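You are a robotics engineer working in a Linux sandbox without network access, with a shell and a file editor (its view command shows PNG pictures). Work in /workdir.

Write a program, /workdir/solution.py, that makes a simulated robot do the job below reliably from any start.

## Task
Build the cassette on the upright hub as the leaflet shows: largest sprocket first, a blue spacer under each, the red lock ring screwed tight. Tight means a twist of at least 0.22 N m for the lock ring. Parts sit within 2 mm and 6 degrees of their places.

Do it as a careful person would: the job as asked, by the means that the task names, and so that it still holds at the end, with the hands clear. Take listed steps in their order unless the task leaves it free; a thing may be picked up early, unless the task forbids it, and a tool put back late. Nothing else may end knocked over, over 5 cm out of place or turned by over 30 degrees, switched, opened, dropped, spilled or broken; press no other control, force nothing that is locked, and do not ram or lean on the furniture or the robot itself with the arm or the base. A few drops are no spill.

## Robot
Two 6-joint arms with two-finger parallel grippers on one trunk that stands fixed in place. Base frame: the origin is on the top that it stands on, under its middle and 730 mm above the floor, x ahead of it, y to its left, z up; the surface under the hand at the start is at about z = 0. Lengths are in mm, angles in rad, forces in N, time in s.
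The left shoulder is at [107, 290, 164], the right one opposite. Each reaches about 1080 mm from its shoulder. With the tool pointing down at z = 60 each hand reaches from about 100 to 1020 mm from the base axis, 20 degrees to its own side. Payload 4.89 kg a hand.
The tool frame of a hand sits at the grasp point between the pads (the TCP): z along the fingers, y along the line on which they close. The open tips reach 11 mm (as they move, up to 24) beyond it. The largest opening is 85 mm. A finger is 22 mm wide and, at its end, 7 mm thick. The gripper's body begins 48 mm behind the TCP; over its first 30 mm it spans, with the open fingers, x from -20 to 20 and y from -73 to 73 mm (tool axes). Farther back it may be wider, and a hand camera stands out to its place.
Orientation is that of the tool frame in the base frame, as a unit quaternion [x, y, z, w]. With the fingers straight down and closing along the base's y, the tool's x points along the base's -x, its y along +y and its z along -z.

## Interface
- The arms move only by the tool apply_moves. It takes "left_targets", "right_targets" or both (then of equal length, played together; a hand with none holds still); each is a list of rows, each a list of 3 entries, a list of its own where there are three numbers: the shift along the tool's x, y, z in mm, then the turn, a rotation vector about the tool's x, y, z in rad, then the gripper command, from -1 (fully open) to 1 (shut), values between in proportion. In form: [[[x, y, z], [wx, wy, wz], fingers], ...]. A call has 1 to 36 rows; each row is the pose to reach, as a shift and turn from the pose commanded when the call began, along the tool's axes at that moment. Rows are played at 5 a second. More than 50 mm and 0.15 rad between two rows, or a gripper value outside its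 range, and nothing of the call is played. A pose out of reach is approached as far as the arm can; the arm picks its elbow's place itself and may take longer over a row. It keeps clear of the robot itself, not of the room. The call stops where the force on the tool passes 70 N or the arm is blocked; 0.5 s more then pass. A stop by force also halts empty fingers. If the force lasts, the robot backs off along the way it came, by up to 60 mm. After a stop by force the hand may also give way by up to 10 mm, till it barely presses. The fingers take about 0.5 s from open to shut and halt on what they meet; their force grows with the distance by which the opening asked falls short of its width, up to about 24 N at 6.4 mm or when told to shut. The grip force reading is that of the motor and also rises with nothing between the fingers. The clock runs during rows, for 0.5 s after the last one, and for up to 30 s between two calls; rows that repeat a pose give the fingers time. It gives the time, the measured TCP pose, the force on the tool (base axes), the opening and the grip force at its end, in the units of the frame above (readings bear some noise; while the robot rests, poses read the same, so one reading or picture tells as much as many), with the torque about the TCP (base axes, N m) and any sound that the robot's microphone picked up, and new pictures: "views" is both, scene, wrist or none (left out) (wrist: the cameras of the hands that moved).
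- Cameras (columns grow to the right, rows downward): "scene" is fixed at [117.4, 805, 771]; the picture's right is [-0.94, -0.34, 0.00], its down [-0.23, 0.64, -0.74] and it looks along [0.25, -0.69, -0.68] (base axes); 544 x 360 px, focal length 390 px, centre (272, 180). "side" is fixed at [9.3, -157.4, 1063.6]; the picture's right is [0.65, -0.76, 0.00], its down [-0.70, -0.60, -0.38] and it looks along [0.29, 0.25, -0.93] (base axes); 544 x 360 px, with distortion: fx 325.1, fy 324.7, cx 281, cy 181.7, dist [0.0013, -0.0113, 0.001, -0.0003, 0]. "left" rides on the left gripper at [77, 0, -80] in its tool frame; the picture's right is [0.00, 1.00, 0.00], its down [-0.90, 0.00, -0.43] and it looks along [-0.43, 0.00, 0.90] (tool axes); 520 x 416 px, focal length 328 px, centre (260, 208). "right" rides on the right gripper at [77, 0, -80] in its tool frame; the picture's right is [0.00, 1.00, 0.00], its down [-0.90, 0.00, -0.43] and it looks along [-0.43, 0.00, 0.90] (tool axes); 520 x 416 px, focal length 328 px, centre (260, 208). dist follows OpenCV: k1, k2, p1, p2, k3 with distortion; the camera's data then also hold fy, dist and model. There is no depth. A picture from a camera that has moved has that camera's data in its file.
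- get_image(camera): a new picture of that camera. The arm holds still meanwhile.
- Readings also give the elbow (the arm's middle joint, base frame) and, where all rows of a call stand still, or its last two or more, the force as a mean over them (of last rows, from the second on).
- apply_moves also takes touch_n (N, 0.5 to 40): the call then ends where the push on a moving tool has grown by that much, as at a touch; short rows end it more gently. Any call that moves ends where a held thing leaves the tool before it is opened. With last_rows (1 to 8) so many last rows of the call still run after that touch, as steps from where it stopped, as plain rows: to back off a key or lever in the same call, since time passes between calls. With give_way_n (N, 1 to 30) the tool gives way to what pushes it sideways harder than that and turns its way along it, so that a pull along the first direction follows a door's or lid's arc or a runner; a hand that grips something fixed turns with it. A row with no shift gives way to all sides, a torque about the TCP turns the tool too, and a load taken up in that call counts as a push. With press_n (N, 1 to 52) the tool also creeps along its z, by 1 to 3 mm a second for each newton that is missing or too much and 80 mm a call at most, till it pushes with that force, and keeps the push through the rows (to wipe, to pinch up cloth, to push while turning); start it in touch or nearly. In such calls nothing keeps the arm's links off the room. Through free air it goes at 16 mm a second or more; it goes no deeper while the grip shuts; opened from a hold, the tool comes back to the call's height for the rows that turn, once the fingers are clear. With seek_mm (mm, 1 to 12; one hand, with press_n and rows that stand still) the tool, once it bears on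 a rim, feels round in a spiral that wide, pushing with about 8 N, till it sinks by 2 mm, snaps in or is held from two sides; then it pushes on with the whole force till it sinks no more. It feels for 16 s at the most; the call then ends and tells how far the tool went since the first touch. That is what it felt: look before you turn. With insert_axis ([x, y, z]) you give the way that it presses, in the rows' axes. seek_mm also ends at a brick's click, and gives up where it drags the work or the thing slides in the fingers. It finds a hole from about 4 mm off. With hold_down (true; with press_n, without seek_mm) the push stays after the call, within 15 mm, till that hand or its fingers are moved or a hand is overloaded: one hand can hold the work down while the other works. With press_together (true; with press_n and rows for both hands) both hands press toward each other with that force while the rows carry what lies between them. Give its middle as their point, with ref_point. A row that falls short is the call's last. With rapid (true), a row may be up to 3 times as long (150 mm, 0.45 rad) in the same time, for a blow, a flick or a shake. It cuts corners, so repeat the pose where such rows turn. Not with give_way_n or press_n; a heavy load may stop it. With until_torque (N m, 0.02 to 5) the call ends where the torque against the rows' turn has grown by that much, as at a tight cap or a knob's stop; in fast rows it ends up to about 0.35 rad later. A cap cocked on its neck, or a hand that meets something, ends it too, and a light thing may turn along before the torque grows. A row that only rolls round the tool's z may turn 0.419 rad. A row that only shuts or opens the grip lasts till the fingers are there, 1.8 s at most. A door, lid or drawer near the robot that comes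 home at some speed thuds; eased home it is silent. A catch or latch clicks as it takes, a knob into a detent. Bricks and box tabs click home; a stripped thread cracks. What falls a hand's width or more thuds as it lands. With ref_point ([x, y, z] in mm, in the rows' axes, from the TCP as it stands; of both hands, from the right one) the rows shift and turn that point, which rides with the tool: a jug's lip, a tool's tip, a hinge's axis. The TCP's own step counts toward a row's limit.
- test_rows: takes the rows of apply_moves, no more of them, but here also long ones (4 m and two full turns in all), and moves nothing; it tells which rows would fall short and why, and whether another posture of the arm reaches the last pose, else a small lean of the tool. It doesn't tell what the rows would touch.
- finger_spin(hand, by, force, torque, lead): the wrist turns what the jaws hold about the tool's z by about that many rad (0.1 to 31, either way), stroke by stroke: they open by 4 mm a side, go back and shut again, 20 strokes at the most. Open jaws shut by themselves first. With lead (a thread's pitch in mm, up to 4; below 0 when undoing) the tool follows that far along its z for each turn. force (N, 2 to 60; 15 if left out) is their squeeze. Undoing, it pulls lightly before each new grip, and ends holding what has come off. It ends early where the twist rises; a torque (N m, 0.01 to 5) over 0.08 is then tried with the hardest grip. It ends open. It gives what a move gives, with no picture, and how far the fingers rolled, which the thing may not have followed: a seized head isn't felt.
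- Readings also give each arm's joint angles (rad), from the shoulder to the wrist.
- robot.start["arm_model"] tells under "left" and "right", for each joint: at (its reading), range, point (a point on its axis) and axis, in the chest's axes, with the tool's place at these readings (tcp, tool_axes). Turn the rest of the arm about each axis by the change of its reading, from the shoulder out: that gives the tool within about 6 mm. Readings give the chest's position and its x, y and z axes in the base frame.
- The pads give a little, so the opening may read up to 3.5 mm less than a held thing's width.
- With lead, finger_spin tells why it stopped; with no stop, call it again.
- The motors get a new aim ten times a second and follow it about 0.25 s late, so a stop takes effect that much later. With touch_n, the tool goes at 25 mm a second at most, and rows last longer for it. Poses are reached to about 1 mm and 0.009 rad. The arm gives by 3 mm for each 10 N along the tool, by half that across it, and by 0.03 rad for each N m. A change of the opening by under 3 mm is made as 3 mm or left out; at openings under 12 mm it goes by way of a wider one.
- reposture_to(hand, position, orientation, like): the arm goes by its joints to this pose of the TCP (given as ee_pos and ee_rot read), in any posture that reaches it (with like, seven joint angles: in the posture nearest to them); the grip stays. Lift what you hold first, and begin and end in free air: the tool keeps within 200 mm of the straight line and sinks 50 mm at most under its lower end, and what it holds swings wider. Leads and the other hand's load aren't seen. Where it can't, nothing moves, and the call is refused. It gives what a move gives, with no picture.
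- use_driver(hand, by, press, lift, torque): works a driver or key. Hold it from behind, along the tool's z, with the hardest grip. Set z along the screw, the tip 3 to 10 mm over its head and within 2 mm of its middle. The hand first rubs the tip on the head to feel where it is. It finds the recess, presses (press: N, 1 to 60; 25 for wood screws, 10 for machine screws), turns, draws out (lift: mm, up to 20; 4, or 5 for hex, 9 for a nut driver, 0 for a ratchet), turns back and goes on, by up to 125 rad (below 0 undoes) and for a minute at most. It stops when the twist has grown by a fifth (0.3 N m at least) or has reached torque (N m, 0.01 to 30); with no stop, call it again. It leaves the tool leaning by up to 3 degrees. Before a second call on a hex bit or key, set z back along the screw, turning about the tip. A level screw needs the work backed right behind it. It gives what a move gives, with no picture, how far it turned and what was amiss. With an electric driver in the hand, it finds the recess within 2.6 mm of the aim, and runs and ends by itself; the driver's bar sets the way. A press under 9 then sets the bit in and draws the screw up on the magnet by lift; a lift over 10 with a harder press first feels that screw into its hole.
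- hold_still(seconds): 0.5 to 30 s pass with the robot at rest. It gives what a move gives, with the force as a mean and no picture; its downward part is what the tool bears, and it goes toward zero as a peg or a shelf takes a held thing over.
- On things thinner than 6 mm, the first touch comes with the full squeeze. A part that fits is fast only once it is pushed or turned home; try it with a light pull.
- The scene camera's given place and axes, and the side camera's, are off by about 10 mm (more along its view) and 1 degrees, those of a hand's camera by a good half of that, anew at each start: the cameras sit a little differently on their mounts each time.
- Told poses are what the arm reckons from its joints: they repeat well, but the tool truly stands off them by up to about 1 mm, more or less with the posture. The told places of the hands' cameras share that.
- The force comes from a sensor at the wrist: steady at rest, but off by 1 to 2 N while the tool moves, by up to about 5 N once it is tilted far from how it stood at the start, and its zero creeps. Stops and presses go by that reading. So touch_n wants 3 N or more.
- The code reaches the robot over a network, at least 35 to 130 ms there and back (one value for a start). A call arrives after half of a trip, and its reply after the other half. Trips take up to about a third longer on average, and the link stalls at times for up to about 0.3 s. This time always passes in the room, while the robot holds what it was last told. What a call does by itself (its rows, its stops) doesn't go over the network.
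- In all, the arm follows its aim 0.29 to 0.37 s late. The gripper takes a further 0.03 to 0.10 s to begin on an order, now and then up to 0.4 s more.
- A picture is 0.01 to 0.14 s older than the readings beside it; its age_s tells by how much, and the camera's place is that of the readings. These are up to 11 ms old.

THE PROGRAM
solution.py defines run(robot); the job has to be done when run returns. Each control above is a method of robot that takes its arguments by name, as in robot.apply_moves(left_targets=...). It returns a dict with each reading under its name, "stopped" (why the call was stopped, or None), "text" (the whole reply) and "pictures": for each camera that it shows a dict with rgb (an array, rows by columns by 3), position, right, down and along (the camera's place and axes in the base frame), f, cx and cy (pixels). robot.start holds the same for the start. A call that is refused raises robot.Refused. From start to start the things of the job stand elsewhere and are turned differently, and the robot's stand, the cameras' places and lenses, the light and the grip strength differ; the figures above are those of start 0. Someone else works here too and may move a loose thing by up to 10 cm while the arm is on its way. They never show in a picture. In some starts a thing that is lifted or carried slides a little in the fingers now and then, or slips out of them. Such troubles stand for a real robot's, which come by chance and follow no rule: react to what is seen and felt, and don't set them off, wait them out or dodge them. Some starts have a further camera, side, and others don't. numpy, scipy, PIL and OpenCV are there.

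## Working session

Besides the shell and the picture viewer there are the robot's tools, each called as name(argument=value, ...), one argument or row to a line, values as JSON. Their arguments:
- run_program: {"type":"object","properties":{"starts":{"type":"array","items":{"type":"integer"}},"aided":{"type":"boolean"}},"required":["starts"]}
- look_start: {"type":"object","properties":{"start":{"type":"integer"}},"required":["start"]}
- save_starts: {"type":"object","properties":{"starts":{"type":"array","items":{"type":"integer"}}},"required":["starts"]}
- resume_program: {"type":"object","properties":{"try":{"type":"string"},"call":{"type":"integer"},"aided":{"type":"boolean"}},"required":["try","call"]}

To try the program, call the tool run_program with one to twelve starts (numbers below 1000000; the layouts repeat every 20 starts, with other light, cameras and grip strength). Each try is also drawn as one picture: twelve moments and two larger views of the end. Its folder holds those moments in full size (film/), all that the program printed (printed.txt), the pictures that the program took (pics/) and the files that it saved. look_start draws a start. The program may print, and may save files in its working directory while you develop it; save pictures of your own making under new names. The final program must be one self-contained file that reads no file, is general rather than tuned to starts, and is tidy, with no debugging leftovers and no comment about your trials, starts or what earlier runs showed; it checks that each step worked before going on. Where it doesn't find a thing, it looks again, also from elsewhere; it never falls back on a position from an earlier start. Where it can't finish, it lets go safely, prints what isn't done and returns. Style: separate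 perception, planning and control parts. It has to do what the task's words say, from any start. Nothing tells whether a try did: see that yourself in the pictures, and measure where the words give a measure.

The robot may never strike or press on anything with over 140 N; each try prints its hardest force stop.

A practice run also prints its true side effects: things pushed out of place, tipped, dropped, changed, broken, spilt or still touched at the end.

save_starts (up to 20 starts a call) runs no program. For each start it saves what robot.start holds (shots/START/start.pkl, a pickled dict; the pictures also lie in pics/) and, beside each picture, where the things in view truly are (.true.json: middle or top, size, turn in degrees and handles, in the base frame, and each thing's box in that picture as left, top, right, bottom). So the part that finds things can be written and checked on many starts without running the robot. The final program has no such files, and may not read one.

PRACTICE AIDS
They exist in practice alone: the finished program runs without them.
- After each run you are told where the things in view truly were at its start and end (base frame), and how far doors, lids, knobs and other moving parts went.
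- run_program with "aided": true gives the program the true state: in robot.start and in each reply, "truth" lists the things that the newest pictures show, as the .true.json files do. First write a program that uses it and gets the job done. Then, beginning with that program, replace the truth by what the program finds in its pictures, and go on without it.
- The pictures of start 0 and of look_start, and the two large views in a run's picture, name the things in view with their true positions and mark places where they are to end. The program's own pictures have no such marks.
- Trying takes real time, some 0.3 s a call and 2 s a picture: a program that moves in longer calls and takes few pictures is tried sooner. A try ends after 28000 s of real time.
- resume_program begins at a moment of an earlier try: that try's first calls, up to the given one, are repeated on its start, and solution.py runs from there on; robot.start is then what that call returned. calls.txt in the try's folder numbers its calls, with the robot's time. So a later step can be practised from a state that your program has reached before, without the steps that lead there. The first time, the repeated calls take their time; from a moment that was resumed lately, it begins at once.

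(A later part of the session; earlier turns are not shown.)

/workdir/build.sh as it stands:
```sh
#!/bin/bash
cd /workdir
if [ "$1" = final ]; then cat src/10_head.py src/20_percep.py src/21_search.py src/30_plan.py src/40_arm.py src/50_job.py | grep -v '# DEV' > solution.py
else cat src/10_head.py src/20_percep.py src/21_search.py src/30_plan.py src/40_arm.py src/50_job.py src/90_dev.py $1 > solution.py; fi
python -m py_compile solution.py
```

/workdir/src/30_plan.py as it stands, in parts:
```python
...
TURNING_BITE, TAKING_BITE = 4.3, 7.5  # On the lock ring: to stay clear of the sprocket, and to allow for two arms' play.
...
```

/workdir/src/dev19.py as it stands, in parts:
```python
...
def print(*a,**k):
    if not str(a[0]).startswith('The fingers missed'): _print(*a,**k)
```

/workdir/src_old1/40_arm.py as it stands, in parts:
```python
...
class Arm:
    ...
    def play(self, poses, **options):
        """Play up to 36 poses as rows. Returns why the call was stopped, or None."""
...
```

```bash
cd /workdir && cat src/10_head.py src/30_plan.py src/40_arm.py
```

```text
"""Build a bicycle cassette on an upright hub with two arms.

Lengths are in mm and angles in rad, in the robot's base frame unless a name says otherwise.
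The file has three parts: perception (pictures to poses), planning (poses to grasps and
paths) and control (arms, and the steps of the job with their checks).
"""
from dataclasses import dataclass
from itertools import product
from operator import itemgetter

import cv2
import numpy as np
from scipy.ndimage import gaussian_filter, map_coordinates, maximum_filter
from scipy.signal import fftconvolve
from scipy.spatial.transform import Rotation

# The work place. The leaflet stands behind the hub, and rises away from it.
BOARD_TOP = 12.0
POST_SEAT = 24.0
LEAFLET_FOOT, LEAFLET_SLOPE = 150.0, 1.73

# The hub. Its origin is the middle of its upper rim, and its x axis runs through a spline.
HUB_HEIGHT = 120.8
PLATE_HALF, PLATE_THICKNESS = (75.0, 50.0), 12.0
FLANGE_RADIUS, FLANGE_LEVEL = 29.8, -48.1
BARREL_RADIUS, LOWER_FLANGE_LEVEL = 17.0, -95.0
AXLE_RADIUS, AXLE_LEVEL = 6.1, 5.6
TIP_RADIUS, TIP_LEVEL = 5.1, 7.1
RIM_RADIUS = 15.35
SPLINES, SPLINE_TOP, STACK_BASE = 9, -2.5, -37.0
THREAD_START, THREAD_PITCH = 3.0, 1.0

# The sprockets. A tooth's outline is given about the pitch circle, from gap to tip.
# A sprocket's x axis runs through a notch of its bore and a gap between its teeth.
CHAIN_PITCH = 12.7
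TOOTH_OUTLINE = (-3.78, -3.65, -3.35, -2.6, -1.47, -0.3, 0.72, 1.97, 2.47, 2.77, 2.95)
BORE_RADIUS, NOTCH_RADIUS, NOTCH_WIDTH = 16.35, 17.45, np.radians(17.3)

# The lock ring: its knurled head, and the twist in N m that it is given (0.22 is the least).
KNURL_RADIUS, KNURL_HEIGHT = 19.55, 5.7
TIGHT = 0.33

# The gripper, in its tool frame.
FULL_OPENING = 85.3
CAMERA_PLACE = np.array([77.0, 0.0, -80.0])
CAMERA_LEAN = 0.444
STIFFNESS, SIDE_STIFFNESS = 3.3, 6.7

UP = np.array([0.0, 0.0, 1.0])


class Trouble(Exception):
    """A step cannot be completed."""


class BadGrip(Trouble):
    """A part has shifted so far in the fingers that it has to be gripped anew."""


class BadStack(Trouble):
    """Something is amiss under the lock ring, so that this has to come off again."""


def turn(vector):
    return Rotation.from_rotvec(vector).as_matrix()


def wrap(angle, period=2 * np.pi):
    return (angle + period / 2) % period - period / 2


def heading(angle):
    """Level unit vectors at the given angles."""
    angle = np.asarray(angle, float)
    return np.stack([np.cos(angle), np.sin(angle), np.zeros_like(angle)], -1)


@dataclass(frozen=True)
class Pose:
    """A place p and axes R (as columns). a @ b is b, given in a's frame, seen from outside."""
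    p: np.ndarray
    R: np.ndarray

    @staticmethod
    def level(p, yaw=0.0):
        return Pose(np.array(p, float), turn(UP * yaw))

    def __matmul__(self, other):
        return Pose(self.p + self.R @ other.p, self.R @ other.R)

    def inverse(self):
        return Pose(-self.R.T @ self.p, self.R.T)

    def apply(self, points):
        return np.asarray(points) @ self.R.T + self.p

    def shifted(self, shift):
        return Pose(self.p + shift, self.R)

    def at_height(self, z):
        return Pose(np.array([self.p[0], self.p[1], z]), self.R)

    def nudged(self, step):
        """This pose after a shift (step[:3]) and turn (step[3:]) along its own axes."""
        return self @ Pose(np.array(step[:3], float), turn(step[3:]))

    def step_to(self, other):
        local = self.inverse() @ other
        return np.r_[local.p, Rotation.from_matrix(local.R).as_rotvec()]

    @property
    def yaw(self):
        return float(np.arctan2(self.R[1, 0] - self.R[0, 1], self.R[0, 0] + self.R[1, 1]))

    @property
    def tilt(self):
        return float(np.arccos(np.clip(self.R[2, 2], -1, 1)))


IDENTITY = Pose.level([0, 0, 0])
FINGERS_DOWN = Pose(np.zeros(3), np.diag([-1.0, 1.0, -1.0]))


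def apart(one, other):
    """The level distance between two poses."""
    return float(np.linalg.norm((one.p - other.p)[:2]))


def tip_reach(opening):
    """How far the finger tips stand beyond the TCP: they swing on links as the jaws move."""
    return float(np.sqrt(57.15 ** 2 - (opening / 2 - 5) ** 2) - 32.7)


def pitch_radius(teeth):
    return CHAIN_PITCH / 2 / np.sin(np.pi / teeth)


@dataclass(frozen=True)
class Part:
    """A kind of part. Its origin is the middle of its top face; the finger tips go bite below that."""
    name: str
    radius: float
    bore: float
    height: float
    bite: float
    tint: str = None
    teeth: int = 0

    @property
    def width(self):
        return 2 * self.radius


SPACER = Part('spacer', radius=20.45, bore=17.7, height=3.0, bite=4.5, tint='blue')
LOCK_RING = Part('lock ring', radius=20.0, bore=11.0, height=10.5, bite=5.0, tint='red')
UPTURNED_RING = Part('upturned lock ring', radius=20.0, bore=11.0, height=10.5, bite=10.0, tint='red')
SPROCKETS = [Part(f'{n}-tooth sprocket', radius=pitch_radius(n) + 1.9, bore=BORE_RADIUS, height=1.8, bite=4.2, teeth=n)
             for n in range(18, 10, -1)]

# The parts in their order, and how far above the hub's rim the underside of each is let go.
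STACK = [part for sprocket in SPROCKETS for part in (SPACER, sprocket)] + [LOCK_RING]
SEATS = STACK_BASE + np.cumsum([0] + [part.height for part in STACK[:-1]])
STACK_TOP, SEATS[-1] = SEATS[-1], THREAD_START




# ======================================================================================
# Planning
# ======================================================================================

SIDES = {'left': 1, 'right': -1}
CROSSING = 62.0  # The TCP's height above the hub's rim while a hand moves across.
ASTRIDE = 32.0  # The opening at which the finger tips stand on a part's face, on both sides of its bore.
TURNING_BITE, TAKING_BITE = 4.3, 7.5  # On the lock ring: to stay clear of the sprocket, and to allow for two arms' play.


def line(start, *stations, stride, swing=0.13):
    """Poses along straight lines through the stations, at most stride and swing apart."""
    poses = []
    for station in stations:
        step = start.step_to(station)
        count = int(np.ceil(max(np.linalg.norm(step[:3]) / stride, np.linalg.norm(step[3:]) / swing, 1)))
        poses += [start.nudged(step * (k + 1) / count) for k in range(count)]
        start = station
    return poses


def hand_at(place, yaw=0.0, lean=0.0):
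    """The tool with its fingers down, leant about its closing axis and turned by yaw."""
    return Pose.level(place, yaw) @ Pose(np.zeros(3), turn([0, lean, 0])) @ FINGERS_DOWN


def hand_yaw(tool):
    return (tool @ FINGERS_DOWN).yaw


def turned_alike(one, other):
    return np.linalg.norm(one.step_to(other)[3:]) < 0.3


def by_the_front(start, stations):
    """The stations, with one more before each that is so far round that the short way could overwind the wrist."""
    for station in stations:
        turned = hand_yaw(station) - hand_yaw(start)
        if abs(turned) > 2.5:
            yield Pose((start.p + station.p) / 2, turn(UP * turned / 2) @ start.R)
        yield station
        start = station


def eye_at(place):
    """The tool pose that has the hand's camera at this place, looking straight down."""
    tool = hand_at(place, lean=CAMERA_LEAN)
    return tool.shifted(-tool.R @ CAMERA_PLACE)


def hub_lookouts():
    """Tool poses from which to look for the hub, over the middle of the work place first."""
    return [eye_at([x, y, 400]) for x, y in ((370, 50), (370, -120), (370, 220), (450, 50), (290, 50))]


def mount_lookouts(hub):
    """Tool poses that show the hub from sides different enough to tell how the camera is mounted."""
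    top = hub.p + UP * AXLE_LEVEL
    return [eye_at(top + UP * 150), hand_at(top + UP * 45, 1.2), hand_at(top + UP * 45, -1.2),
            hand_at(top + UP * 30), hand_at(top + [-30, 0, 90], lean=-0.25)]


def part_lookouts(hub, side, wide, attempt):
    """Tool poses from which to look for parts on one side of the hub; wide, all round the board as well.

    Each further attempt looks from somewhere a little different.
    """
    places = [(20, 130), (50, 270), (20, 400)]
    if wide:
        places = [(110, 0), (-50, 30), (-40, 170), (110, 190), (120, 420), (0, 420)]
    middle = hub.p + min(10 * attempt, 30) * heading(2.4 * attempt)
    return [eye_at([middle[0] + x, middle[1] + SIDES[side] * y, 380]) for x, y in places]


def parking(hub, side):
    return eye_at([hub.p[0] + 20, hub.p[1] + SIDES[side] * 245, 380])


def obstacles(hub, done, posts, loose):
    """What stands in the way, as upright cylinders: rows of x, y, radius and top. posts are in the hub's frame."""
    ribs = heading(np.pi / 4 + np.arange(4) * np.pi / 2) * 20
    plate = hub.apply(list(product(np.linspace(-62, 62, 7), np.linspace(-37, 37, 5), [0])))
    leaflet = product(range(2, 90, 20), range(-160, 161, 32))
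    steps = [(FLANGE_RADIUS, FLANGE_LEVEL), (NOTCH_RADIUS, 0), (AXLE_RADIUS, TIP_LEVEL)]
    steps += [(part.radius, seat + part.height) for part, seat in zip(STACK[:done], SEATS)]
    return np.array([(*hub.p[:2], radius + 2, hub.p[2] + level) for radius, level in steps]
                    + [(*place[:2], 15, BOARD_TOP + PLATE_THICKNESS) for place in plate]
                    + [(*hub.p[:2] + [LEAFLET_FOOT + x + 50, y], 50, LEAFLET_SLOPE * (x + 10)) for x, y in leaflet]
                    + [(*hub.apply(post)[:2], 18, POST_SEAT + 3) for post in posts]
                    + [(*hub.apply(post + rib)[:2], 3, POST_SEAT) for post in posts for rib in ribs]
                    + [(*pose.p[:2], part.radius, pose.p[2]) for part, pose in loose])


def clearance(tool, width, cylinders):
    """The least room between the cylinders or the board and a hand that closes on a thing of this width."""
    tip = tip_reach(width)
    fingers = [(x, side * (width / 2 + out), z) for x in (-11, -5, 0, 5, 11) for side in (-1, 1)
               for out, z in ((0, tip), (5, tip), (11, tip), (17, tip - 20))]
    body = list(product((-20, 20), np.linspace(-73, 73, 7), (-45, -80)))
    body += product((45, 75, 102), (-45, -20, 0, 20, 45), (-58, -100))
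    body += [42 * out + UP * z for out in heading(np.arange(12) * np.pi / 6) for z in (-80, -130)]
    points = tool.apply(fingers + body)
    aside = np.linalg.norm(points[:, None, :2] - cylinders[:, :2], axis=2) - cylinders[:, 2]
    room = np.maximum(aside, points[:, 2:] - cylinders[:, 3]).min()
    return min(room, points[len(fingers):, 2].min() - BOARD_TOP - 10)


def placing(part, held, hub):
    """The hub's frame, turned by as many splines as leave the part looking the same and the wrist least turned."""
    yaw = hand_yaw(hub @ held.inverse())
    return hub @ Pose.level([0, 0, 0], wrap(yaw, 2 * np.pi / np.gcd(part.teeth, SPLINES)) - yaw)


def grips(part, pose, hub, seat, cylinders, tried):
    """The tool's poses in the part's frame, best first.

    A good grip is clear of everything, has the jaws level and the wrist little turned both here and at the hub,
    and is unlike the grips that were tried. On a sprocket, the angles go by sixths of a spline.
    The hand leans where it has to: near the robot, near the hub, and on a part that lies aslant.
    """
    # The top spacer has to get past the ends of the splines before the finger tips meet the sprocket under it.
    bite = part.height + 0.4 if part is SPACER and seat > SPLINE_TOP - 4 else part.bite
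    first, count = (0, 6 * SPLINES) if part.teeth else (hub.yaw - pose.yaw, 24)
    angles = first + np.arange(count) * 2 * np.pi / count

    def rated(angle, lean):
        hold = hand_at(UP * -1.5, angle, lean)
        hold = hold.nudged([0, 0, bite - 1.5 - tip_reach(part.width), 0, 0, 0])
        tool, placed = pose @ hold, placing(part, hold.inverse(), hub) @ hold
        yaws = np.abs([hand_yaw(tool), hand_yaw(placed)])
        turned = np.hypot(*yaws) + 100 * (yaws.max() > 3)
        aslant = 8 * abs(tool.R[2, 1]) + 4 * abs(lean) + 8 * max(np.pi - tool.tilt - 0.5, 0)
        cramped = 0.5 * max(2 - clearance(tool, part.width, cylinders), 0)
        repeated = sum(4 * (abs(hold.R[:, 1] @ other.R[:, 1]) > np.cos(0.07)) for other in tried)
        return turned + aslant + cramped + repeated, hold

    best = [rating for lean in (0, 0.22, 0.4, 0.55, -0.22, -0.4)
            for rating in sorted((rated(angle, lean) for angle in angles), key=itemgetter(0))[:6]]
    return [hold for _, hold in sorted(best, key=itemgetter(0))]


def room_around(places, cylinders):
    return (np.linalg.norm(places[..., None, :2] - cylinders[:, :2], axis=-1) - cylinders[:, 2]).min(-1)


def roomier(part, pose, hub, cylinders):
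    """The pose of a flat part once it is turned somewhat, and slid in a free line to where an upright hand has room.

    The hand needs more of it behind the hub, since its camera stands out toward the robot.
    """
    lengths = np.arange(0, 61, 5)
    places = pose.p + heading(np.arange(24) * np.pi / 12)[:, None] * lengths[:, None]
    room = room_around(places, cylinders[cylinders[:, 3] > pose.p[2]]) - part.radius
    blocked = np.minimum.accumulate(room, 1) < min(room[0, 0], 0) - 1
    room = np.minimum(room, room_around(places, np.array([(hub.p[0] + x, hub.p[1], 85) for x in (0, 55)])))
    merit = np.minimum(room, 18) - 0.05 * lengths - 100 * blocked
    return Pose.level(places.reshape(-1, 3)[merit.argmax()], pose.yaw + 0.5)


def presses(part, pose, goal, cylinders):
    """The tool's poses in a flat part's frame, best first, with the finger tips on its face to take it to the goal.

    Where room is short the hand stands off the middle toward one side, and leans to that side too.
    """
    def rated(yaw, side, lean):
        hold = hand_at(heading(yaw) * side * (part.radius - 11), yaw, side * lean)
        hold = hold.nudged([11 * np.sign(side * lean), 0, -tip_reach(ASTRIDE), 0, 0, 0])
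        turned = max(abs(hand_yaw(end @ hold)) for end in (pose, goal))
        cramped = max(2 - min(clearance(end @ hold, ASTRIDE, cylinders) for end in (pose, goal)), 0)
        return turned + 100 * (turned > 2.8) + abs(side) + 4 * lean + cramped, hold

    stances = [(0, 0), *product((-1, 1), (0, 0.15, 0.35, 0.55))]
    ratings = [rated(yaw, *stance) for yaw in np.arange(18) * np.pi / 9 for stance in stances]
    return [hold for _, hold in sorted(ratings, key=itemgetter(0))[:30]]


def overhead(tool, hub):
    """The tool drawn back from a low pose, high enough to pass over the hub."""
    return tool.nudged([0, 0, -100, 0, 0, 0]).at_height(hub.p[2] + CROSSING)


def ring_hold(bite, yaw=0.0):
    """The tool's pose in the lock ring's frame, with the fingers round its head and their tips bite below its top."""
    return hand_at(UP * (tip_reach(LOCK_RING.width) - bite), yaw)


def handover(hub, side, held):
    """The tool poses in which one hand holds the upturned ring out, and the other can take it from opposite.

    They meet on a slanting line, along which neither wrist is stretched straight.
    """
    slant = Pose(np.zeros(3), turn([-SIDES[side] * np.pi / 2 - 0.4, 0, 0]))
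    ring = Pose.level([hub.p[0] - 55, hub.p[1], 450], -0.5) @ slant
    giving = ring @ Pose.level([0, 0, 0], -hand_yaw(held.inverse())) @ held.inverse()
    return giving, ring @ Pose(UP * -LOCK_RING.height, turn([np.pi, 0, 0])) @ ring_hold(TAKING_BITE, np.pi / 2)


def overhang(part, held):
    """How far the corners of the finger tips stand below the held part."""
    corners = list(product((-11, 11), (-part.radius, part.radius), [tip_reach(part.width)]))
    return -held.inverse().apply(corners)[:, 2].min() - part.height


def is_seated(part, local, seat, slack=1.0):
    """Whether a part, given in the hub's frame, is in its place. slack widens the limits across and about the axle.

    A spacer that is on the splines will go down with the next sprocket. The lock ring has to sit on its thread.
    """
    above, centred = local.p[2] - part.height - seat, apart(local, IDENTITY) < 1.3 * slack
    if part is SPACER:
        return centred and (above < 1.5 or local.p[2] < SPLINE_TOP + 0.5)
    if part is LOCK_RING:
        return centred and above < 1.5 and local.tilt < 0.09
    turned = abs(wrap(local.yaw, 2 * np.pi / np.gcd(part.teeth, SPLINES)))
    return centred and above < 1.2 and local.tilt < 0.05 and turned < 0.06 * slack


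def free_spot(hub, cylinders):
    """The place on the board, on the robot's side of the hub, that is farthest from everything."""
    spots = hub.p + 120 * heading(np.linspace(np.pi / 2, 3 * np.pi / 2, 13))
    return np.r_[spots[room_around(spots, cylinders).argmax(), :2], BOARD_TOP]


def circling(frame, heights, radius, tilts=0.0):
    """Poses of a part that sinks through the heights while it circles and twists, and ends in the middle.

    One side of a tilted part gets past an edge first, and the circling then draws the rest after it.
    """
    poses = []
    for k, (z, tilt) in enumerate(zip(heights, np.broadcast_to(tilts, len(heights)))):
        fade = min((len(heights) - 1 - k) / 4, 1)
        twist = turn(UP * 0.03 * np.sign(fade) * (-1) ** (k // 2))
        place = frame.p + heading(k * np.pi / 3) * radius * fade + UP * z
        poses.append(Pose(place, turn([0, tilt, 0]) @ twist @ frame.R))
    return poses


# ======================================================================================
# Control
# ======================================================================================


class Arm:
    """One arm. It keeps track of the commanded pose (aim), since rows are given relative to that."""

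    def __init__(self, robot, side):
        self.robot, self.side = robot, side
        self.reading = robot.start
        self.mount, self.offsets = IDENTITY, []
        self.rim_height = BOARD_TOP + HUB_HEIGHT
        self.aim = self.pose
        self.asked = self.opening  # The fingers go to this opening during the next move.

    def _read(self, name):
        return self.reading[f'{self.side}_{name}']

    @property
    def pose(self):
        return Pose(np.array(self._read('ee_pos'), float), Rotation.from_quat(self._read('ee_rot')).as_matrix())

    @property
    def opening(self):
        return float(self._read('grip_width'))

    @property
    def force(self):
        return np.array(self._read('force'), float)

    @property
    def twist(self):
        return float(self._read('wrist_torque')[2])

    def holds(self, part):
        return self.asked < part.width - 3 and -1.2 < self.opening - part.width < 2.5

    def look(self):
        """A new view. Its told place is off the arm's readings by one amount along the tool and one in the room."""
        picture = self.robot.get_image(camera=self.side)['pictures'][self.side]
        tool = View(picture, self.opening).tool
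        self.offsets.append((np.c_[tool.R, np.eye(3)], tool.p - self.pose.p))
        terms, offsets = map(np.concatenate, zip(*self.offsets))
        amounts = np.linalg.solve(terms.T @ terms + 0.002 * np.eye(6), terms.T @ offsets)
        view = View(picture, self.opening, self.mount, terms[-3:] @ amounts)
        keep(view)  # DEV
        return view

    def _rows(self, poses):
        steps = [self.aim.step_to(pose) for pose in poses]
        fingers = float(np.clip(1 - 2 * self.asked / FULL_OPENING, -1, 1))
        return {f'{self.side}_targets': [[step[:3].tolist(), step[3:].tolist(), fingers] for step in steps]}

    def can_reach(self, *stations):
        return 'fall short' not in self.robot.test_rows(**self._rows(by_the_front(self.aim, stations)))['text']

    def follow(self, poses, **options):
        """Play the poses as rows. Returns whether the last one was reached."""
        poses = line(self.aim, *poses, stride=45)
        for first in range(0, len(poses), 36):
            batch = poses[first:first + 36]
            self.reading = self.robot.apply_moves(**self._rows(batch), views='none', **options)
            self.aim = batch[-1]
            miss = self.aim.step_to(self.pose)
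            if self.reading['stopped'] or np.linalg.norm(miss[:3]) > 12 or np.linalg.norm(miss[3:]) > 0.05:
                trace('stop', self.side, ps(self.pose @ FINGERS_DOWN), self.force, self.reading['stopped'])  # DEV
                self.aim = self.pose
                return False
            if np.linalg.norm(miss[:3]) > 2 + np.linalg.norm(self.force) / STIFFNESS:
                self.aim = self.pose.shifted(-self.force / [SIDE_STIFFNESS, SIDE_STIFFNESS, STIFFNESS])
        return True

    def try_move(self, *stations, stride=35.0, **options):
        return self.follow(line(self.aim, *by_the_front(self.aim, stations), stride=stride), **options)

    def move(self, *stations, **options):
        if not self.try_move(*stations, **options):
            raise Trouble(f"the {self.side} hand did not get through ({self.reading['stopped'] or 'out of reach'})")

    def go_if_possible(self, pose):
        """Move to the pose if it is within reach, and return whether it is."""
        reachable = self.can_reach(pose)
        if reachable:
            self.move(pose)
        return reachable

    def set_opening(self, opening):
        self.asked = opening
        self.follow([self.aim] * 2)

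    def spin(self, part, by, **options):
        """Turn the part stroke by stroke, then rise a little and unwind the wrist. Returns the reply's text.

        The fingers let go before they rise, unless they have undone the part and are left holding it.
        """
        wrist = self._read('joint angles')[-1]
        text = self.robot.finger_spin(hand=self.side, by=by, **options)['text']
        self.reading = self.robot.hold_still(seconds=1)
        self.aim, wound = self.pose, self._read('joint angles')[-1] - wrist
        trace('spun', self.opening, round(wound, 2), self.force)  # DEV
        self.set_opening(0 if by < 0 and self.opening < part.width + 2.5 else part.width + 14)
        lifted = self.aim.shifted(UP * 8)
        self.move(lifted, stride=4, touch_n=8)
        self.follow([lifted.nudged([0, 0, 0, 0, 0, wound * k / 3]) for k in (1, 2, 3)])
        return text
```

```bash
cd /workdir && cat src/50_job.py
```

```text
class Job:
    """The steps of the job. Each one checks its result, and raises Trouble if that is wrong."""

    def __init__(self, robot):
        self.arms = {side: Arm(robot, side) for side in SIDES}
        self.arm = self.arms['right']
        self.hub = None
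        self.posts = []  # Their places, in the hub's frame.
        self.loose = []  # The kinds and poses of the parts that are known to lie about.
        self.done = 0  # How many parts of the stack are in their places.
        self.held = None  # The pose of the part in the fingers, in the tool frame.
        self.upturned = False  # Whether the lock ring, as the hand takes it, has its threaded end up.
        self.attempt = 0  # How many attempts at the present part have gone before.
        self.visited = []  # The poses at which the present part has been gone for.
        self.tried = []  # The grips that have been tried on it, as tool poses in its frame.

    @property
    def part(self):
        return UPTURNED_RING if self.upturned else STACK[min(self.done, len(STACK) - 1)]

    @property
    def seat(self):
        return SEATS[min(self.done, len(STACK) - 1)]

    @property
    def idle(self):
        return next(arm for arm in self.arms.values() if arm is not self.arm)

    @property
    def obstacles(self):
        return obstacles(self.hub, self.done, self.posts, self.loose)

    # ----- moving about

    def rise(self):
        """Lift the hand straight out of the work, then to where it can cross."""
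        arm = self.arm
        crossing = arm.aim.at_height(self.hub.p[2] + CROSSING)
        if arm.aim.p[2] > crossing.p[2] - 5:
            return
        if apart(arm.aim, self.hub) < 40:
            if self.held is not None:  # A part that is jammed must not take the hub along.
                arm.move(arm.aim.shifted(UP * 4))
                arm.move(arm.aim.at_height(max(arm.aim.p[2], crossing.p[2] - 30)), stride=4, touch_n=9)
            arm.move(crossing, stride=10)
        else:
            lifted = arm.aim.shifted(UP * 15)
            arm.move(*line(arm.aim, lifted, stride=5), overhead(arm.aim, self.hub), stride=30)

    def park(self):
        self.rise()
        self.arm.move(parking(self.hub, self.arm.side))

    def make_way(self):
        """See to it that the idle arm is out of the middle, where a mishap may have left it."""
        self.idle.move(parking(self.hub, self.idle.side), stride=20)

    def use(self, arm):
        """Work with this arm from now on. The other one leaves the middle first."""
        if arm is not self.arm:
            self.park()
        self.arm, self.hub = arm, self.hub.at_height(arm.rim_height)

    # ----- getting to know the work place

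    def prepare(self):
        for arm in self.arms.values():
            arm.asked = FULL_OPENING
            arm.move(arm.aim.at_height(max(arm.aim.p[2], 330)), eye_at([370, SIDES[arm.side] * 330, 380]))
        self.locate_hub()
        for side in ('right', 'left'):
            self.use(self.arms[side])
            self.calibrate()
            self.survey(side)
        self.posts = [self.hub.inverse().apply(pose.p) for part, pose in self.loose
                      if part is not LOCK_RING and abs(pose.p[2] - part.height - POST_SEAT) < 5]

    def locate_hub(self):
        """Find the hub from high up. Its plate looks the same after half a turn, so the nearer turn is taken."""
        lookouts = ([eye_at([*self.hub.p[:2], 400])] if self.hub else []) + hub_lookouts()
        for lookout in lookouts:
            hub = find_hub(self.arm.look()) if self.arm.go_if_possible(lookout) else None
            if hub and self.hub:
                hub = Pose.level(hub.at_height(self.hub.p[2]).p, self.hub.yaw + wrap(hub.yaw - self.hub.yaw, np.pi))
            if hub:
                self.hub = hub
                return
        raise Trouble('the hub is not to be seen')

    def calibrate(self):
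        """Learn how the arm's camera is mounted, and with it the hub's exact pose. Touch settles the height."""
        arm = self.arm
        for _ in range(3):
            views = [arm.look() for lookout in mount_lookouts(self.hub) if arm.go_if_possible(lookout)]
            result = fit_mount(views, self.hub, 2) if len(views) > 3 else None
            felt = result and self.feel_axle(result[0])
            result = felt and fit_mount(views, felt, 0)
            self.rise()
            arm.asked = FULL_OPENING
            if result:
                self.hub, arm.mount = result
                arm.rim_height = self.hub.p[2]
                return
            self.locate_hub()
        raise Trouble(f'the pictures of the {arm.side} camera do not fit the hub')

    def feel_axle(self, hub):
        """The hub at the height at which the shut fingers meet the tip of its axle. None if they don't."""
        arm, level = self.arm, TIP_LEVEL + tip_reach(0)
        arm.asked = 0
        arm.move(hand_at(hub.p + UP * CROSSING))
        arm.try_move(hand_at(hub.p + UP * (level + 6)), stride=6, touch_n=6)
        free = arm.force[2]
        arm.try_move(hand_at(hub.at_height(min(hub.p[2], BOARD_TOP + HUB_HEIGHT)).p + UP * (level - 3)), stride=1.5)
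        trace('felt', round(arm.pose.p[2] - level, 2), arm.force)  # DEV
        return hub.at_height(arm.pose.p[2] - level) if arm.force[2] - free > 2.5 else None

    def survey(self, side, wide=False):
        """Look over one side of the hub for the parts that are still to go on, and note where they lie."""
        self.use(self.arms[side])
        self.rise()
        self.arm.asked = FULL_OPENING
        lookouts = part_lookouts(self.hub, side, wide, self.attempt)
        views = [self.arm.look() for lookout in lookouts if self.arm.go_if_possible(lookout)]
        found = find_parts(views, list(dict.fromkeys(STACK[self.done:])), self.hub)
        self.loose = found + [(part, pose) for part, pose in self.loose
                              if self.side_of(pose) != side and all(apart(pose, other) > 15 for _, other in found)]
        trace('survey', side, wide, *[f'{part.name[:2]}{np.round(pose.p).astype(int)}' for part, pose in found])  # DEV

    def side_of(self, pose):
        return 'left' if pose.p[1] > self.hub.p[1] else 'right'

    def look_for_part(self):
        """Take a part of the present kind off the list of loose ones, after looking for it if need be.

        The one nearest the robot goes first. A place that has twice been gone to in vain is the last resort.
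        """
        sides = ['right', 'left'] if self.part.teeth else ['left', 'right']
        for search in [None, *product(sides, [False]), *product(sides, [True])]:
            if search:
                self.survey(*search)
            choices = sorted((sum(apart(pose, other) < 25 for other in self.visited), pose.p[0], k)
                             for k, (kind, pose) in enumerate(self.loose) if kind is self.part)
            if choices and choices[0][0] < 2:
                break
        if not choices:
            raise Trouble(f'no {self.part.name} is to be seen')
        self.visited.append(self.loose.pop(choices[0][-1])[1])
        return self.visited[-1]

    def look_on_hub(self):
        """Look at the hub with the empty hand. Returns the view, and the present part's pose if it is there."""
        arm, part = self.arm, self.part
        arm.move(arm.aim.at_height(max(arm.aim.p[2], self.hub.p[2] + 42)),
                 hand_at(self.hub.p + UP * 45, hand_yaw(arm.aim)), stride=15)
        view = arm.look()
        self.track_hub([view])
        pose = see_on_hub(view, part, self.hub, STACK_TOP - 4.5 if part is LOCK_RING else self.seat)
        if pose and part.teeth and abs(wrap(pose.yaw - self.hub.yaw)) > 0.06:
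            pose = keyed(view, part, pose)
        return view, pose

    def track_hub(self, views):
        hub = see_hub(views, self.hub)
        if hub is None:
            raise Trouble('the hub is not where it was')
        self.hub = hub

    # ----- picking up and putting down

    def choose_grip(self, pose, arms, settle=False):
        """Go over to the first of the arms that reaches both the part and the hub. Returns its best pose on the part.

        With settle, the grips for which the hand is already turned go first.
        """
        part, hub = self.part, self.hub
        holds = grips(part, pose, hub, self.seat, self.obstacles, self.tried)
        holds.sort(key=lambda hold: settle and not turned_alike(self.arm.aim, pose @ hold))
        for arm, hold in product(arms, holds):
            self.use(arm)
            tool, placed = pose @ hold, placing(part, hold.inverse(), hub).shifted(UP * self.seat) @ hold
            if arm.can_reach(overhead(tool, hub), tool.shifted(UP * 25), tool,
                             overhead(tool, hub), overhead(placed, hub), placed):
                return tool
        raise Trouble(f'the {part.name} lies out of reach')

    def fetch(self):
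        """Pick up a part of the present kind. Where the fingers miss it, they try at another angle.

        A thin part that lies flat needs an upright hand, so it is first slid away from the hub if it is too near.
        """
        pose = self.look_for_part()
        arms = sorted(self.arms.values(), key=lambda arm: arm.side != self.side_of(pose))
        for misses in range(12):
            if self.part.height < 4 and pose.tilt < 0.1 and (misses or apart(pose, self.hub) < 65):
                pose = self.slide_clear(pose)
            tool = self.choose_grip(pose, arms)
            self.rise()
            self.arm.asked = FULL_OPENING
            self.arm.move(overhead(tool, self.hub))
            pose, tool = self.close_in(pose)
            if self.grasp(pose, tool):
                return
            print(f'The fingers missed the {self.part.name}.')
            self.let_go()
        raise Trouble(f'the fingers keep missing the {self.part.name}')

    def slide_clear(self, pose):
        """Press on a thin part that lies flat, turn it and slide it to more room. Returns where it should then lie."""
        arm, goal = self.arm, roomier(self.part, pose, self.hub, self.obstacles)
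        self.rise()
        hold = next((hold for hold in presses(self.part, pose, goal, self.obstacles)
                     if arm.can_reach(overhead(pose @ hold, self.hub), pose @ hold, goal @ hold)), None)
        if hold is None:
            return pose
        tool, arm.asked = pose @ hold, ASTRIDE
        arm.move(overhead(tool, self.hub))
        arm.move(tool.shifted(UP * 24), touch_n=6)
        arm.try_move(tool.shifted(UP * 6), tool.shifted(UP * -5), stride=3, touch_n=4)
        level = arm.pose.p[2] - 1.8
        trace('press', ps(pose), 'to', ps(goal), 'hand', round(np.degrees(hand_yaw(tool))), round(np.pi - tool.tilt, 2), np.round(hold.p[:2]), round(arm.pose.p[2] - tool.p[2], 1), arm.force)  # DEV
        if level < tool.p[2] + 2.5:
            arm.try_move(tool.at_height(level), (goal @ hold).at_height(level), stride=4, touch_n=14)
            trace('slid', np.round(arm.pose.p - (goal @ hold).p, 1), arm.force)  # DEV
        slid = arm.pose @ hold.inverse()
        arm.try_move(arm.aim.shifted(UP * 8), stride=4)
        return Pose.level(slid.at_height(pose.p[2]).p, slid.yaw)

    def close_in(self, pose):
        """Measure the part from above and again from close by. Returns its pose and the tool's pose to grip it."""
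        arm, two_sided = self.arm, self.part in (LOCK_RING, UPTURNED_RING)
        above = [arm.look()]
        pose = see_nearby(above[0], self.part, pose)
        if pose and two_sided:
            arm.move(arm.aim.shifted([0, -SIDES[arm.side] * 80, 0]))
            above.append(arm.look())
        views = above
        for looks in range(4):
            if pose and two_sided:
                self.upturned, pose = see_side_up(views, pose)
            pose = pose and see_lying(views, self.part, pose)
            if pose is None:
                break
            tool = self.choose_grip(pose, [arm], settle=looks > 1)
            if looks and turned_alike(arm.aim, tool):
                return pose, tool
            self.approach(pose, tool)
            views = above + [arm.look()]
        raise Trouble(f'the {self.part.name} is not where it was')

    def approach(self, pose, tool):
        self.rise()
        self.arm.asked = self.part.width + 14
        self.arm.move(overhead(tool, self.hub))
        if not self.arm.try_move(tool.shifted(pose.R[:, 2] * 24), touch_n=6):
            self.tried.append(pose.inverse() @ tool)
            raise Trouble(f'something is in the way to the {self.part.name}')

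    def grasp(self, pose, tool):
        """Go down round the part, or till the finger tips touch what it lies on, grip it and lift it.

        The fingers first close to a light touch. Only a deep grip gets the full squeeze: from a shallow one
        the pads would ride over the part. Returns whether the part is held.
        """
        arm, part = self.arm, self.part
        trace('pick', part.name, ps(pose), 'hand', round(np.degrees(hand_yaw(tool))), round(np.pi - tool.tilt, 2))  # DEV
        arm.asked = part.width + 6.5
        arm.try_move(tool.shifted(pose.R[:, 2] * 12), tool, stride=4, touch_n=5)
        arm.set_opening(part.width - 0.3)
        held = arm.pose.inverse() @ pose
        bite = overhang(part, held) + part.height
        arm.set_opening(part.width - (7 if bite > 3.8 else 3.8))
        trace('grip', arm.opening, 'bite', round(bite, 1), arm.force, np.round(tool.step_to(arm.pose)[:3], 1))  # DEV
        self.tried.append(pose.inverse() @ tool)
        if not arm.holds(part):
            return False
        self.held = held
        self.rise()
        return True

    def let_go(self):
        """Open the fingers and draw them back a little, so that they no longer bear on anything."""
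        self.held, self.upturned = None, False
        self.arm.set_opening(self.part.width + 10)
        self.arm.try_move(self.arm.aim.shifted(UP * 8), stride=4)

    def set_down(self):
        """Lay the held part on a free spot of the board."""
        spot = free_spot(self.hub, self.obstacles)
        place = placing(self.part, self.held, Pose.level(spot + UP * self.part.height, self.hub.yaw))
        tool = place @ self.held.inverse()
        self.rise()
        self.arm.move(overhead(tool, self.hub))
        self.arm.try_move(tool.shifted(UP * 30), tool, stride=8, touch_n=5)
        self.let_go()

    # ----- putting on

    def carrying(self, underside):
        """The tool pose that has the held part over the hub, its underside at this height above the rim."""
        place = placing(self.part, self.held, self.hub).shifted(UP * (underside + self.part.height))
        return place @ self.held.inverse()

    def underside(self):
        return (self.arm.pose @ self.held).p[2] - self.part.height - self.hub.p[2]

    def line_up(self):
        """Bring the part just over the axle. On the way the camera gets a free view of the hub."""
        arm, views = self.arm, []
        arm.move(self.carrying(36).shifted(55 * heading(hand_yaw(self.carrying(0)))))
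        self.measure(views)
        arm.move(self.carrying(26))
        arm.move(self.carrying(TIP_LEVEL + 7), stride=6, touch_n=6)
        self.measure(views)

    def measure(self, views):
        """Add a view, and measure in it both the held part and the hub."""
        views.append(self.arm.look())
        held = see_held(views[-1], self.part, self.held) if self.arm.holds(self.part) else None
        if held is None:
            raise BadGrip(f'the {self.part.name} is not in the fingers as it was')
        self.held = held
        trace('held', ps(FINGERS_DOWN @ held))  # DEV
        self.track_hub(views)

    def slide_on(self, radius):
        """Work the part past the hub's rim and the ends of its splines, and down as far as the fingers can go."""
        arm, part, hold = self.arm, self.part, self.held.inverse()
        frame = placing(part, self.held, self.hub).shifted(UP * part.height)
        end = self.seat + max(overhang(part, self.held) - (SPACER.height if part.teeth else 0), 0)
        past = max(SPLINE_TOP - 4, end)
        heights = np.linspace(2.4, past, max(int((2.4 - past) / 0.25), 6))
        tilts = 0.07 * np.clip((heights - past) / 2, 0, 1)
        arm.move(frame.shifted(UP * max(4, past)) @ hold, stride=4, touch_n=5)
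        arm.follow([pose @ hold for pose in circling(frame, heights, radius, tilts)])
        trace('entry', round(self.underside(), 1), 'of', round(past, 1), arm.force, arm.twist)  # DEV
        if past > end and arm.force[2] < 5 and not arm.reading['stopped']:
            frame = frame.shifted(arm.force * [1, 1, 0] / SIDE_STIFFNESS)
            heights = np.linspace(past, end, int(past - end) + 5)
            arm.follow([pose @ hold for pose in circling(frame, heights, 0.5)], touch_n=12)
            trace('down', round(self.underside(), 1), 'of', round(end, 1), arm.force, arm.twist)  # DEV
        if self.underside() > end + 2 or not arm.holds(part):
            raise Trouble(f'the {part.name} did not go down')

    def start_thread(self):
        """Lower the lock ring gently till it bears on its thread."""
        self.arm.move(self.carrying(THREAD_START + 4), stride=4, touch_n=5)
        self.arm.try_move(self.carrying(THREAD_START - 2.5), stride=0.5, touch_n=4)
        trace('ring down', round(self.underside(), 1), self.arm.force)  # DEV

    def put_on(self, on_hub=False):
        """Get the present part into its place, whatever goes amiss on the way. on_hub: it may be there already."""
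        part, entries, self.visited, self.tried = self.part, 0, [], []
        for self.attempt in range(14):
            try:
                if on_hub:
                    _, pose = self.look_on_hub()
                    if pose and is_seated(part, self.hub.inverse() @ pose, self.seat):
                        self.done += 1
                        return
                    on_hub = pose is not None
                    if on_hub:
                        self.regrip(pose)
                if self.held is None:
                    self.fetch()
                if self.upturned:
                    self.turn_over()
                on_hub = False
                self.line_up()
                entries += 1
                if part is LOCK_RING:
                    self.start_thread()
                else:
                    self.slide_on(min(0.5 + 0.3 * entries, 1.7))
                self.let_go()
                on_hub = True
            except Trouble as trouble:
                self.regroup(trouble)
                # The hub and the board are searched by turns, but no spacer is fetched while one may be on the hub.
                on_hub = self.held is None and (part is SPACER or not on_hub)
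        raise Trouble(f'the {part.name} would not go on')

    def regrip(self, pose):
        """Lift the present part off the hub, where it sits badly."""
        print(f'The {self.part.name} is not in its place.')
        tool = self.choose_grip(pose, [self.arm])
        self.approach(pose, tool)
        if not self.grasp(pose, tool):
            raise Trouble(f'the fingers missed the {self.part.name}')

    def regroup(self, trouble):
        """Get clear after a mishap, and find the hub anew."""
        print(f'Trying again: {trouble}.')
        trace('TROUBLE', trouble)  # DEV
        self.make_way()
        arm = self.arm
        try:
            if not arm.holds(self.part):
                self.let_go()
            elif isinstance(trouble, BadGrip):
                self.set_down()
            self.rise()
        except Trouble:
            self.let_go()
            self.rise()
        if self.held is None:
            self.loose = []
        self.locate_hub()

    # ----- the lock ring

    def turn_over(self):
        """Pass the upturned lock ring to the other hand, which takes it from the opposite side.

        It has to be held squarely, or the giving arm would have to swing out toward the wall.
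        """
        if (FINGERS_DOWN @ self.held).tilt > 0.15:
            raise BadGrip('the lock ring is held too far aslant to be handed over')
        giver, taker = self.arm, self.idle
        giving, taking = handover(self.hub, giver.side, self.held)
        taker.asked = LOCK_RING.width + 14
        try:
            taker.move(taking.nudged([0, 0, -130, 0, 0, 0]))
            giver.move(giver.aim.at_height(giving.p[2]), giving)
            taker.move(taking.nudged([0, 0, -30, 0, 0, 0]), stride=15)
            strayed = (giver.pose.p - giving.p) - (taker.pose.p - taker.aim.p)
            taker.move(taking.shifted(strayed), stride=4, touch_n=6)
            trace('off', np.round(giving.step_to(giver.pose), 2), np.round(taking.step_to(taker.pose), 2), ps(FINGERS_DOWN @ self.held))  # DEV
            taker.set_opening(LOCK_RING.width - 7)
            trace('taken', taker.opening, taker.force, giver.force)  # DEV
            if not taker.holds(LOCK_RING):
                raise BadGrip('the other hand missed the lock ring')
            giver, taker = taker, giver
            self.arm, self.hub = giver, self.hub.at_height(giver.rim_height)
            self.held, self.upturned = ring_hold(TAKING_BITE).inverse(), False
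        finally:
            taker.set_opening(LOCK_RING.width + 14)
            taker.move(taker.aim.nudged([0, 0, -130, 0, 0, 0]), parking(self.hub, taker.side), stride=20)
        self.arm.move(hand_at(self.arm.aim.p))

    def look_at_ring(self):
        """The height of the lock ring's top over the rim, and whether the sprocket under it is in its place."""
        view, ring = self.look_on_hub()
        if ring is None:
            raise Trouble('the lock ring is not on the hub')
        sprocket = see_under_ring(view, ring, self.hub)
        seated = sprocket and is_seated(SPROCKETS[-1], self.hub.inverse() @ sprocket, SEATS[-2], slack=1.4)
        return ring.p[2] - self.hub.p[2], bool(seated)

    def turn_ring(self, top, turns):
        """Turn the lock ring by its head, clear of the sprocket. Returns whether the twist rose to TIGHT."""
        self.arm.asked = LOCK_RING.width + 10
        self.arm.move(Pose.level(self.hub.p + UP * top) @ ring_hold(TURNING_BITE), stride=5, touch_n=5)
        options = dict(torque=TIGHT, lead=THREAD_PITCH) if turns > 0 else dict(force=40, lead=-THREAD_PITCH)
        text = self.arm.spin(LOCK_RING, by=turns * 2 * np.pi, **options)
        trace('spin', round(top, 1), [l for l in text.split('\n') if not l.startswith(('left', 'right', 'chest', 'clock', 'truth'))])  # DEV
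        return 'rose to the torque' in text

    def tighten(self):
        """Screw the lock ring down till it is felt to be tight, and see that it lies on the top sprocket."""
        tight = False
        for _ in range(7):
            top, seated = self.look_at_ring()
            if not seated:
                raise BadStack('the top sprocket has shifted under the lock ring')
            if tight and top > STACK_TOP + KNURL_HEIGHT + 1.8:
                raise BadStack('the lock ring jams before it is down')
            if tight:
                return
            tight = self.turn_ring(top, 3)
        raise BadStack('the lock ring does not get tight')

    def take_ring_off(self):
        """Unscrew the lock ring and lay it down."""
        for _ in range(5):
            top, _ = self.look_at_ring()
            self.turn_ring(top, -3)
            if self.arm.holds(LOCK_RING):
                self.held = ring_hold(TURNING_BITE).inverse()
                self.set_down()
                self.rise()
                self.done = len(STACK) - 2
                return
        raise Trouble('the lock ring does not come off')

    # ----- the whole job

    def build(self):
        self.prepare()
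        for attempt in range(4):
            while self.done < len(STACK):
                self.put_on(on_hub=attempt > 0)
            try:
                self.tighten()
                return
            except BadStack as trouble:
                print(f'Taking the lock ring off again: {trouble}.')
                trace('TROUBLE', trouble)  # DEV
                self.take_ring_off()
            except Trouble as trouble:
                self.regroup(trouble)
                self.done -= 1
        raise Trouble('the lock ring would not go on properly')

    def withdraw(self):
        """Lay down what is still held, and take the hand out of the work."""
        if self.held is not None and self.arm.holds(self.part):
            self.make_way()
            self.set_down()
        if self.hub:
            self.let_go()
            self.park()

    def report(self):
        missing = [part.name for part in STACK[self.done:]]
        return (f"not on the hub: {', '.join(missing)}; " if missing else '') + 'the lock ring is not known to be tight'


def run(robot):
    job = Job(robot)
    setup(job)  # DEV
    try:
        job.build()
        print('The cassette is built and the lock ring is tight.')
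    except (Trouble, robot.Refused) as trouble:
        print(f'Not done ({trouble}): {job.report()}.')
    try:
        job.withdraw()
    except (Trouble, robot.Refused) as trouble:
        print(f'The hand could not be taken clear: {trouble}.')
    finish(job)  # DEV
```

```bash
cd /workdir && python - <<'E'
p='src/30_plan.py'
s=open(p).read()
s=s.replace("TURNING_BITE, TAKING_BITE = 4.3, 7.5  # On the lock ring: to stay clear of the sprocket, and to allow for two arms' play.",
"TURNING_BITE = 4.3  # How far the finger tips go down the lock ring's head: they stay clear of the sprocket under it.\nTAKING_BITE = 7.5  # The same where it is taken from the other hand: this allows for the play of both arms.")
open(p,'w').write(s)
E
./build.sh final; awk 'length>120' solution.py; grep -c "DEV\|trace" solution.py; wc -l solution.py; python -m pyflakes solution.py 2>&1 | head; python - <<'E'
import ast,re
s=open('/workdir/solution.py').read()
t=ast.parse(s)
names=set()
for n in ast.walk(t):
    if isinstance(n,(ast.FunctionDef,ast.ClassDef)): names.add(n.name)
for n in t.body:
    if isinstance(n,ast.Assign):
        for x in ast.walk(n):
            if isinstance(x,ast.Name) and isinstance(x.ctx,ast.Store): names.add(x.id)
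    if isinstance(n,(ast.Import,ast.ImportFrom)):
        for a in n.names: names.add(a.asname or a.name)
print([n for n in names if len(re.findall(r'\b'+re.escape(n)+r'\b',s))<2])
print(re.findall(r'\n{4,}',s).__len__())
E
cp solution.py old/solution_v4_final.py; cp -r src old/src_v4; cat runs/056_start6/trace.txt | tail -30
```

```text
0
1528 solution.py
python3.13: No module named pyflakes
['__matmul__', 'run']
0
[22 #0 v6] mount [384.7, 95.3, 133.5] y89.7 t[0.0, 0.0] 0.65 [ 1.572 -4.923  8.244 -0.006 -0.001  0.007]
[28 #0 v6] felt 133.17 [-1.4 -2.   7.3]
[28 #0 v6] mount [384.7, 95.3, 133.2] y-90.3 t[0.0, 0.0] 0.66 [ 1.574 -5.072  8.496 -0.006 -0.001  0.007]
[35 #0 v9] survey right False 18[467 -41  26] 14[ 467 -146   26] 12[ 364 -250   27] 16[ 466 -251   27] 15[ 365 -145   27] 17[ 263 -145   26] 11[365 -39  24] 13[263 -39  24]
[70 #0 v14] mount [385.4, 95.1, 133.7] y-89.9 t[0.0, 0.0] 0.66 [-2.976 -0.101 -1.707 -0.002  0.003  0.003]
[75 #0 v14] felt 132.87 [-2.9  1.4  7.7]
[75 #0 v14] mount [385.4, 95.1, 132.9] y-89.9 t[0.0, 0.0] 0.65 [-2.97  -0.543 -1.055 -0.002  0.003  0.003]
[82 #0 v17] survey left False lo[404 509  15] sp[364 416  28] sp[364 326  28] sp[269 236  27] sp[364 236  27] sp[269 326  27] sp[270 416  28] sp[460 326  26] sp[460 236  27]
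[111 #16 v19] side up 0.98 0.7
[120 #16 v20] side up 0.98 0.61
[120 #16 v20] pick lock ring [404.2, 508.6, 14.3] y0.1 t[0.2, 29.4] hand 90 0.54
[126 #16 v20] grip 39.1 bite 5.1 [-0.5  0.4  0.6] [ 0.1 -0.4 -0. ]
[143 #16 v20] off [ 0.34  0.02 -0.39 -0.    0.    0.  ] [-0.64  0.91  0.57 -0.   -0.   -0.  ] [0.2, 0.4, -17.4] y-89.9 t[-0.2, 0.0]
[144 #16 v20] taken 33.2 [ 5.1  3.8 -4.2] [-0.6 -0.7 -1.2]
```

```bash
cd /workdir && ls runs/056_start6 runs/056_start6/film; cat runs/056_start6/printed.txt | tail; cat src/dev21.py; tail -15 runs/056_start6/calls.txt | cut -c1-250
```

```text
runs/056_start6:
calls.txt
film
film.png
pics
printed.txt
solution.py
state.pkl
trace.txt
v_1.pkl
v_10.pkl
v_11.pkl
v_12.pkl
v_13.pkl
v_14.pkl
v_15.pkl
v_16.pkl
v_17.pkl
v_18.pkl
v_19.pkl
v_2.pkl
v_20.pkl
v_3.pkl
v_4.pkl
v_5.pkl
v_6.pkl
v_7.pkl
v_8.pkl
v_9.pkl

runs/056_start6/film:
00_0s.png
01_13s.png
02_20s.png
03_31s.png
04_61s.png
05_75s.png
06_81s.png
07_112s.png
08_129s.png
09_145s.png
10_156s.png
11_172s.png
Not done (the other hand missed the lock ring): not on the hub: lock ring; the lock ring is not known to be tight.
def _build(self):
    # ring picked, laid down upturned (via an extra handover), then put on for real
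    global ring_hold
    self.prepare(); self.done=len(STACK)-1
    for _ in range(5):
        try:
            self.fetch()
            if (FINGERS_DOWN@self.held).tilt>0.15: raise BadGrip('dev aslant')
            break
        except Trouble as t: self.regroup(t)
    keep_hold=ring_hold
    ring_hold=lambda bite,yaw=0.0: hand_at(UP*(tip_reach(40)-10),yaw)
    self.turn_over(); ring_hold=keep_hold; self.upturned=True
    self.set_down(); self.rise(); self.loose=[]
    # the first pick of the upturned ring leans, as next to an obstacle
    g=globals()['grips']; first=[True]
    def leaning(part,*a):
        holds=g(part,*a)
        if part is UPTURNED_RING and self.attempt==0: holds=[h for h in holds if np.pi-h.tilt>0.35]
        return holds
    globals()['grips']=leaning
    self.put_on(); trace('RING ON'); top,_=self.look_at_ring(); self.turn_ring(top,0.9); trace('tops',top,self.look_at_ring()[0])
Job.build=_build
78 138.1 s apply_moves
79 140.2 s apply_moves
80 142.7 s apply_moves
81 144.1 s apply_moves
82 145.4 s apply_moves
83 150.8 s apply_moves
84 151.7 s apply_moves
85 155.6 s apply_moves
86 162.6 s apply_moves
87 163.9 s apply_moves
88 165.1 s apply_moves
89 166.2 s apply_moves
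90 167.4 s apply_moves
91 169.9 s apply_moves
92 172.4 s apply_moves
```

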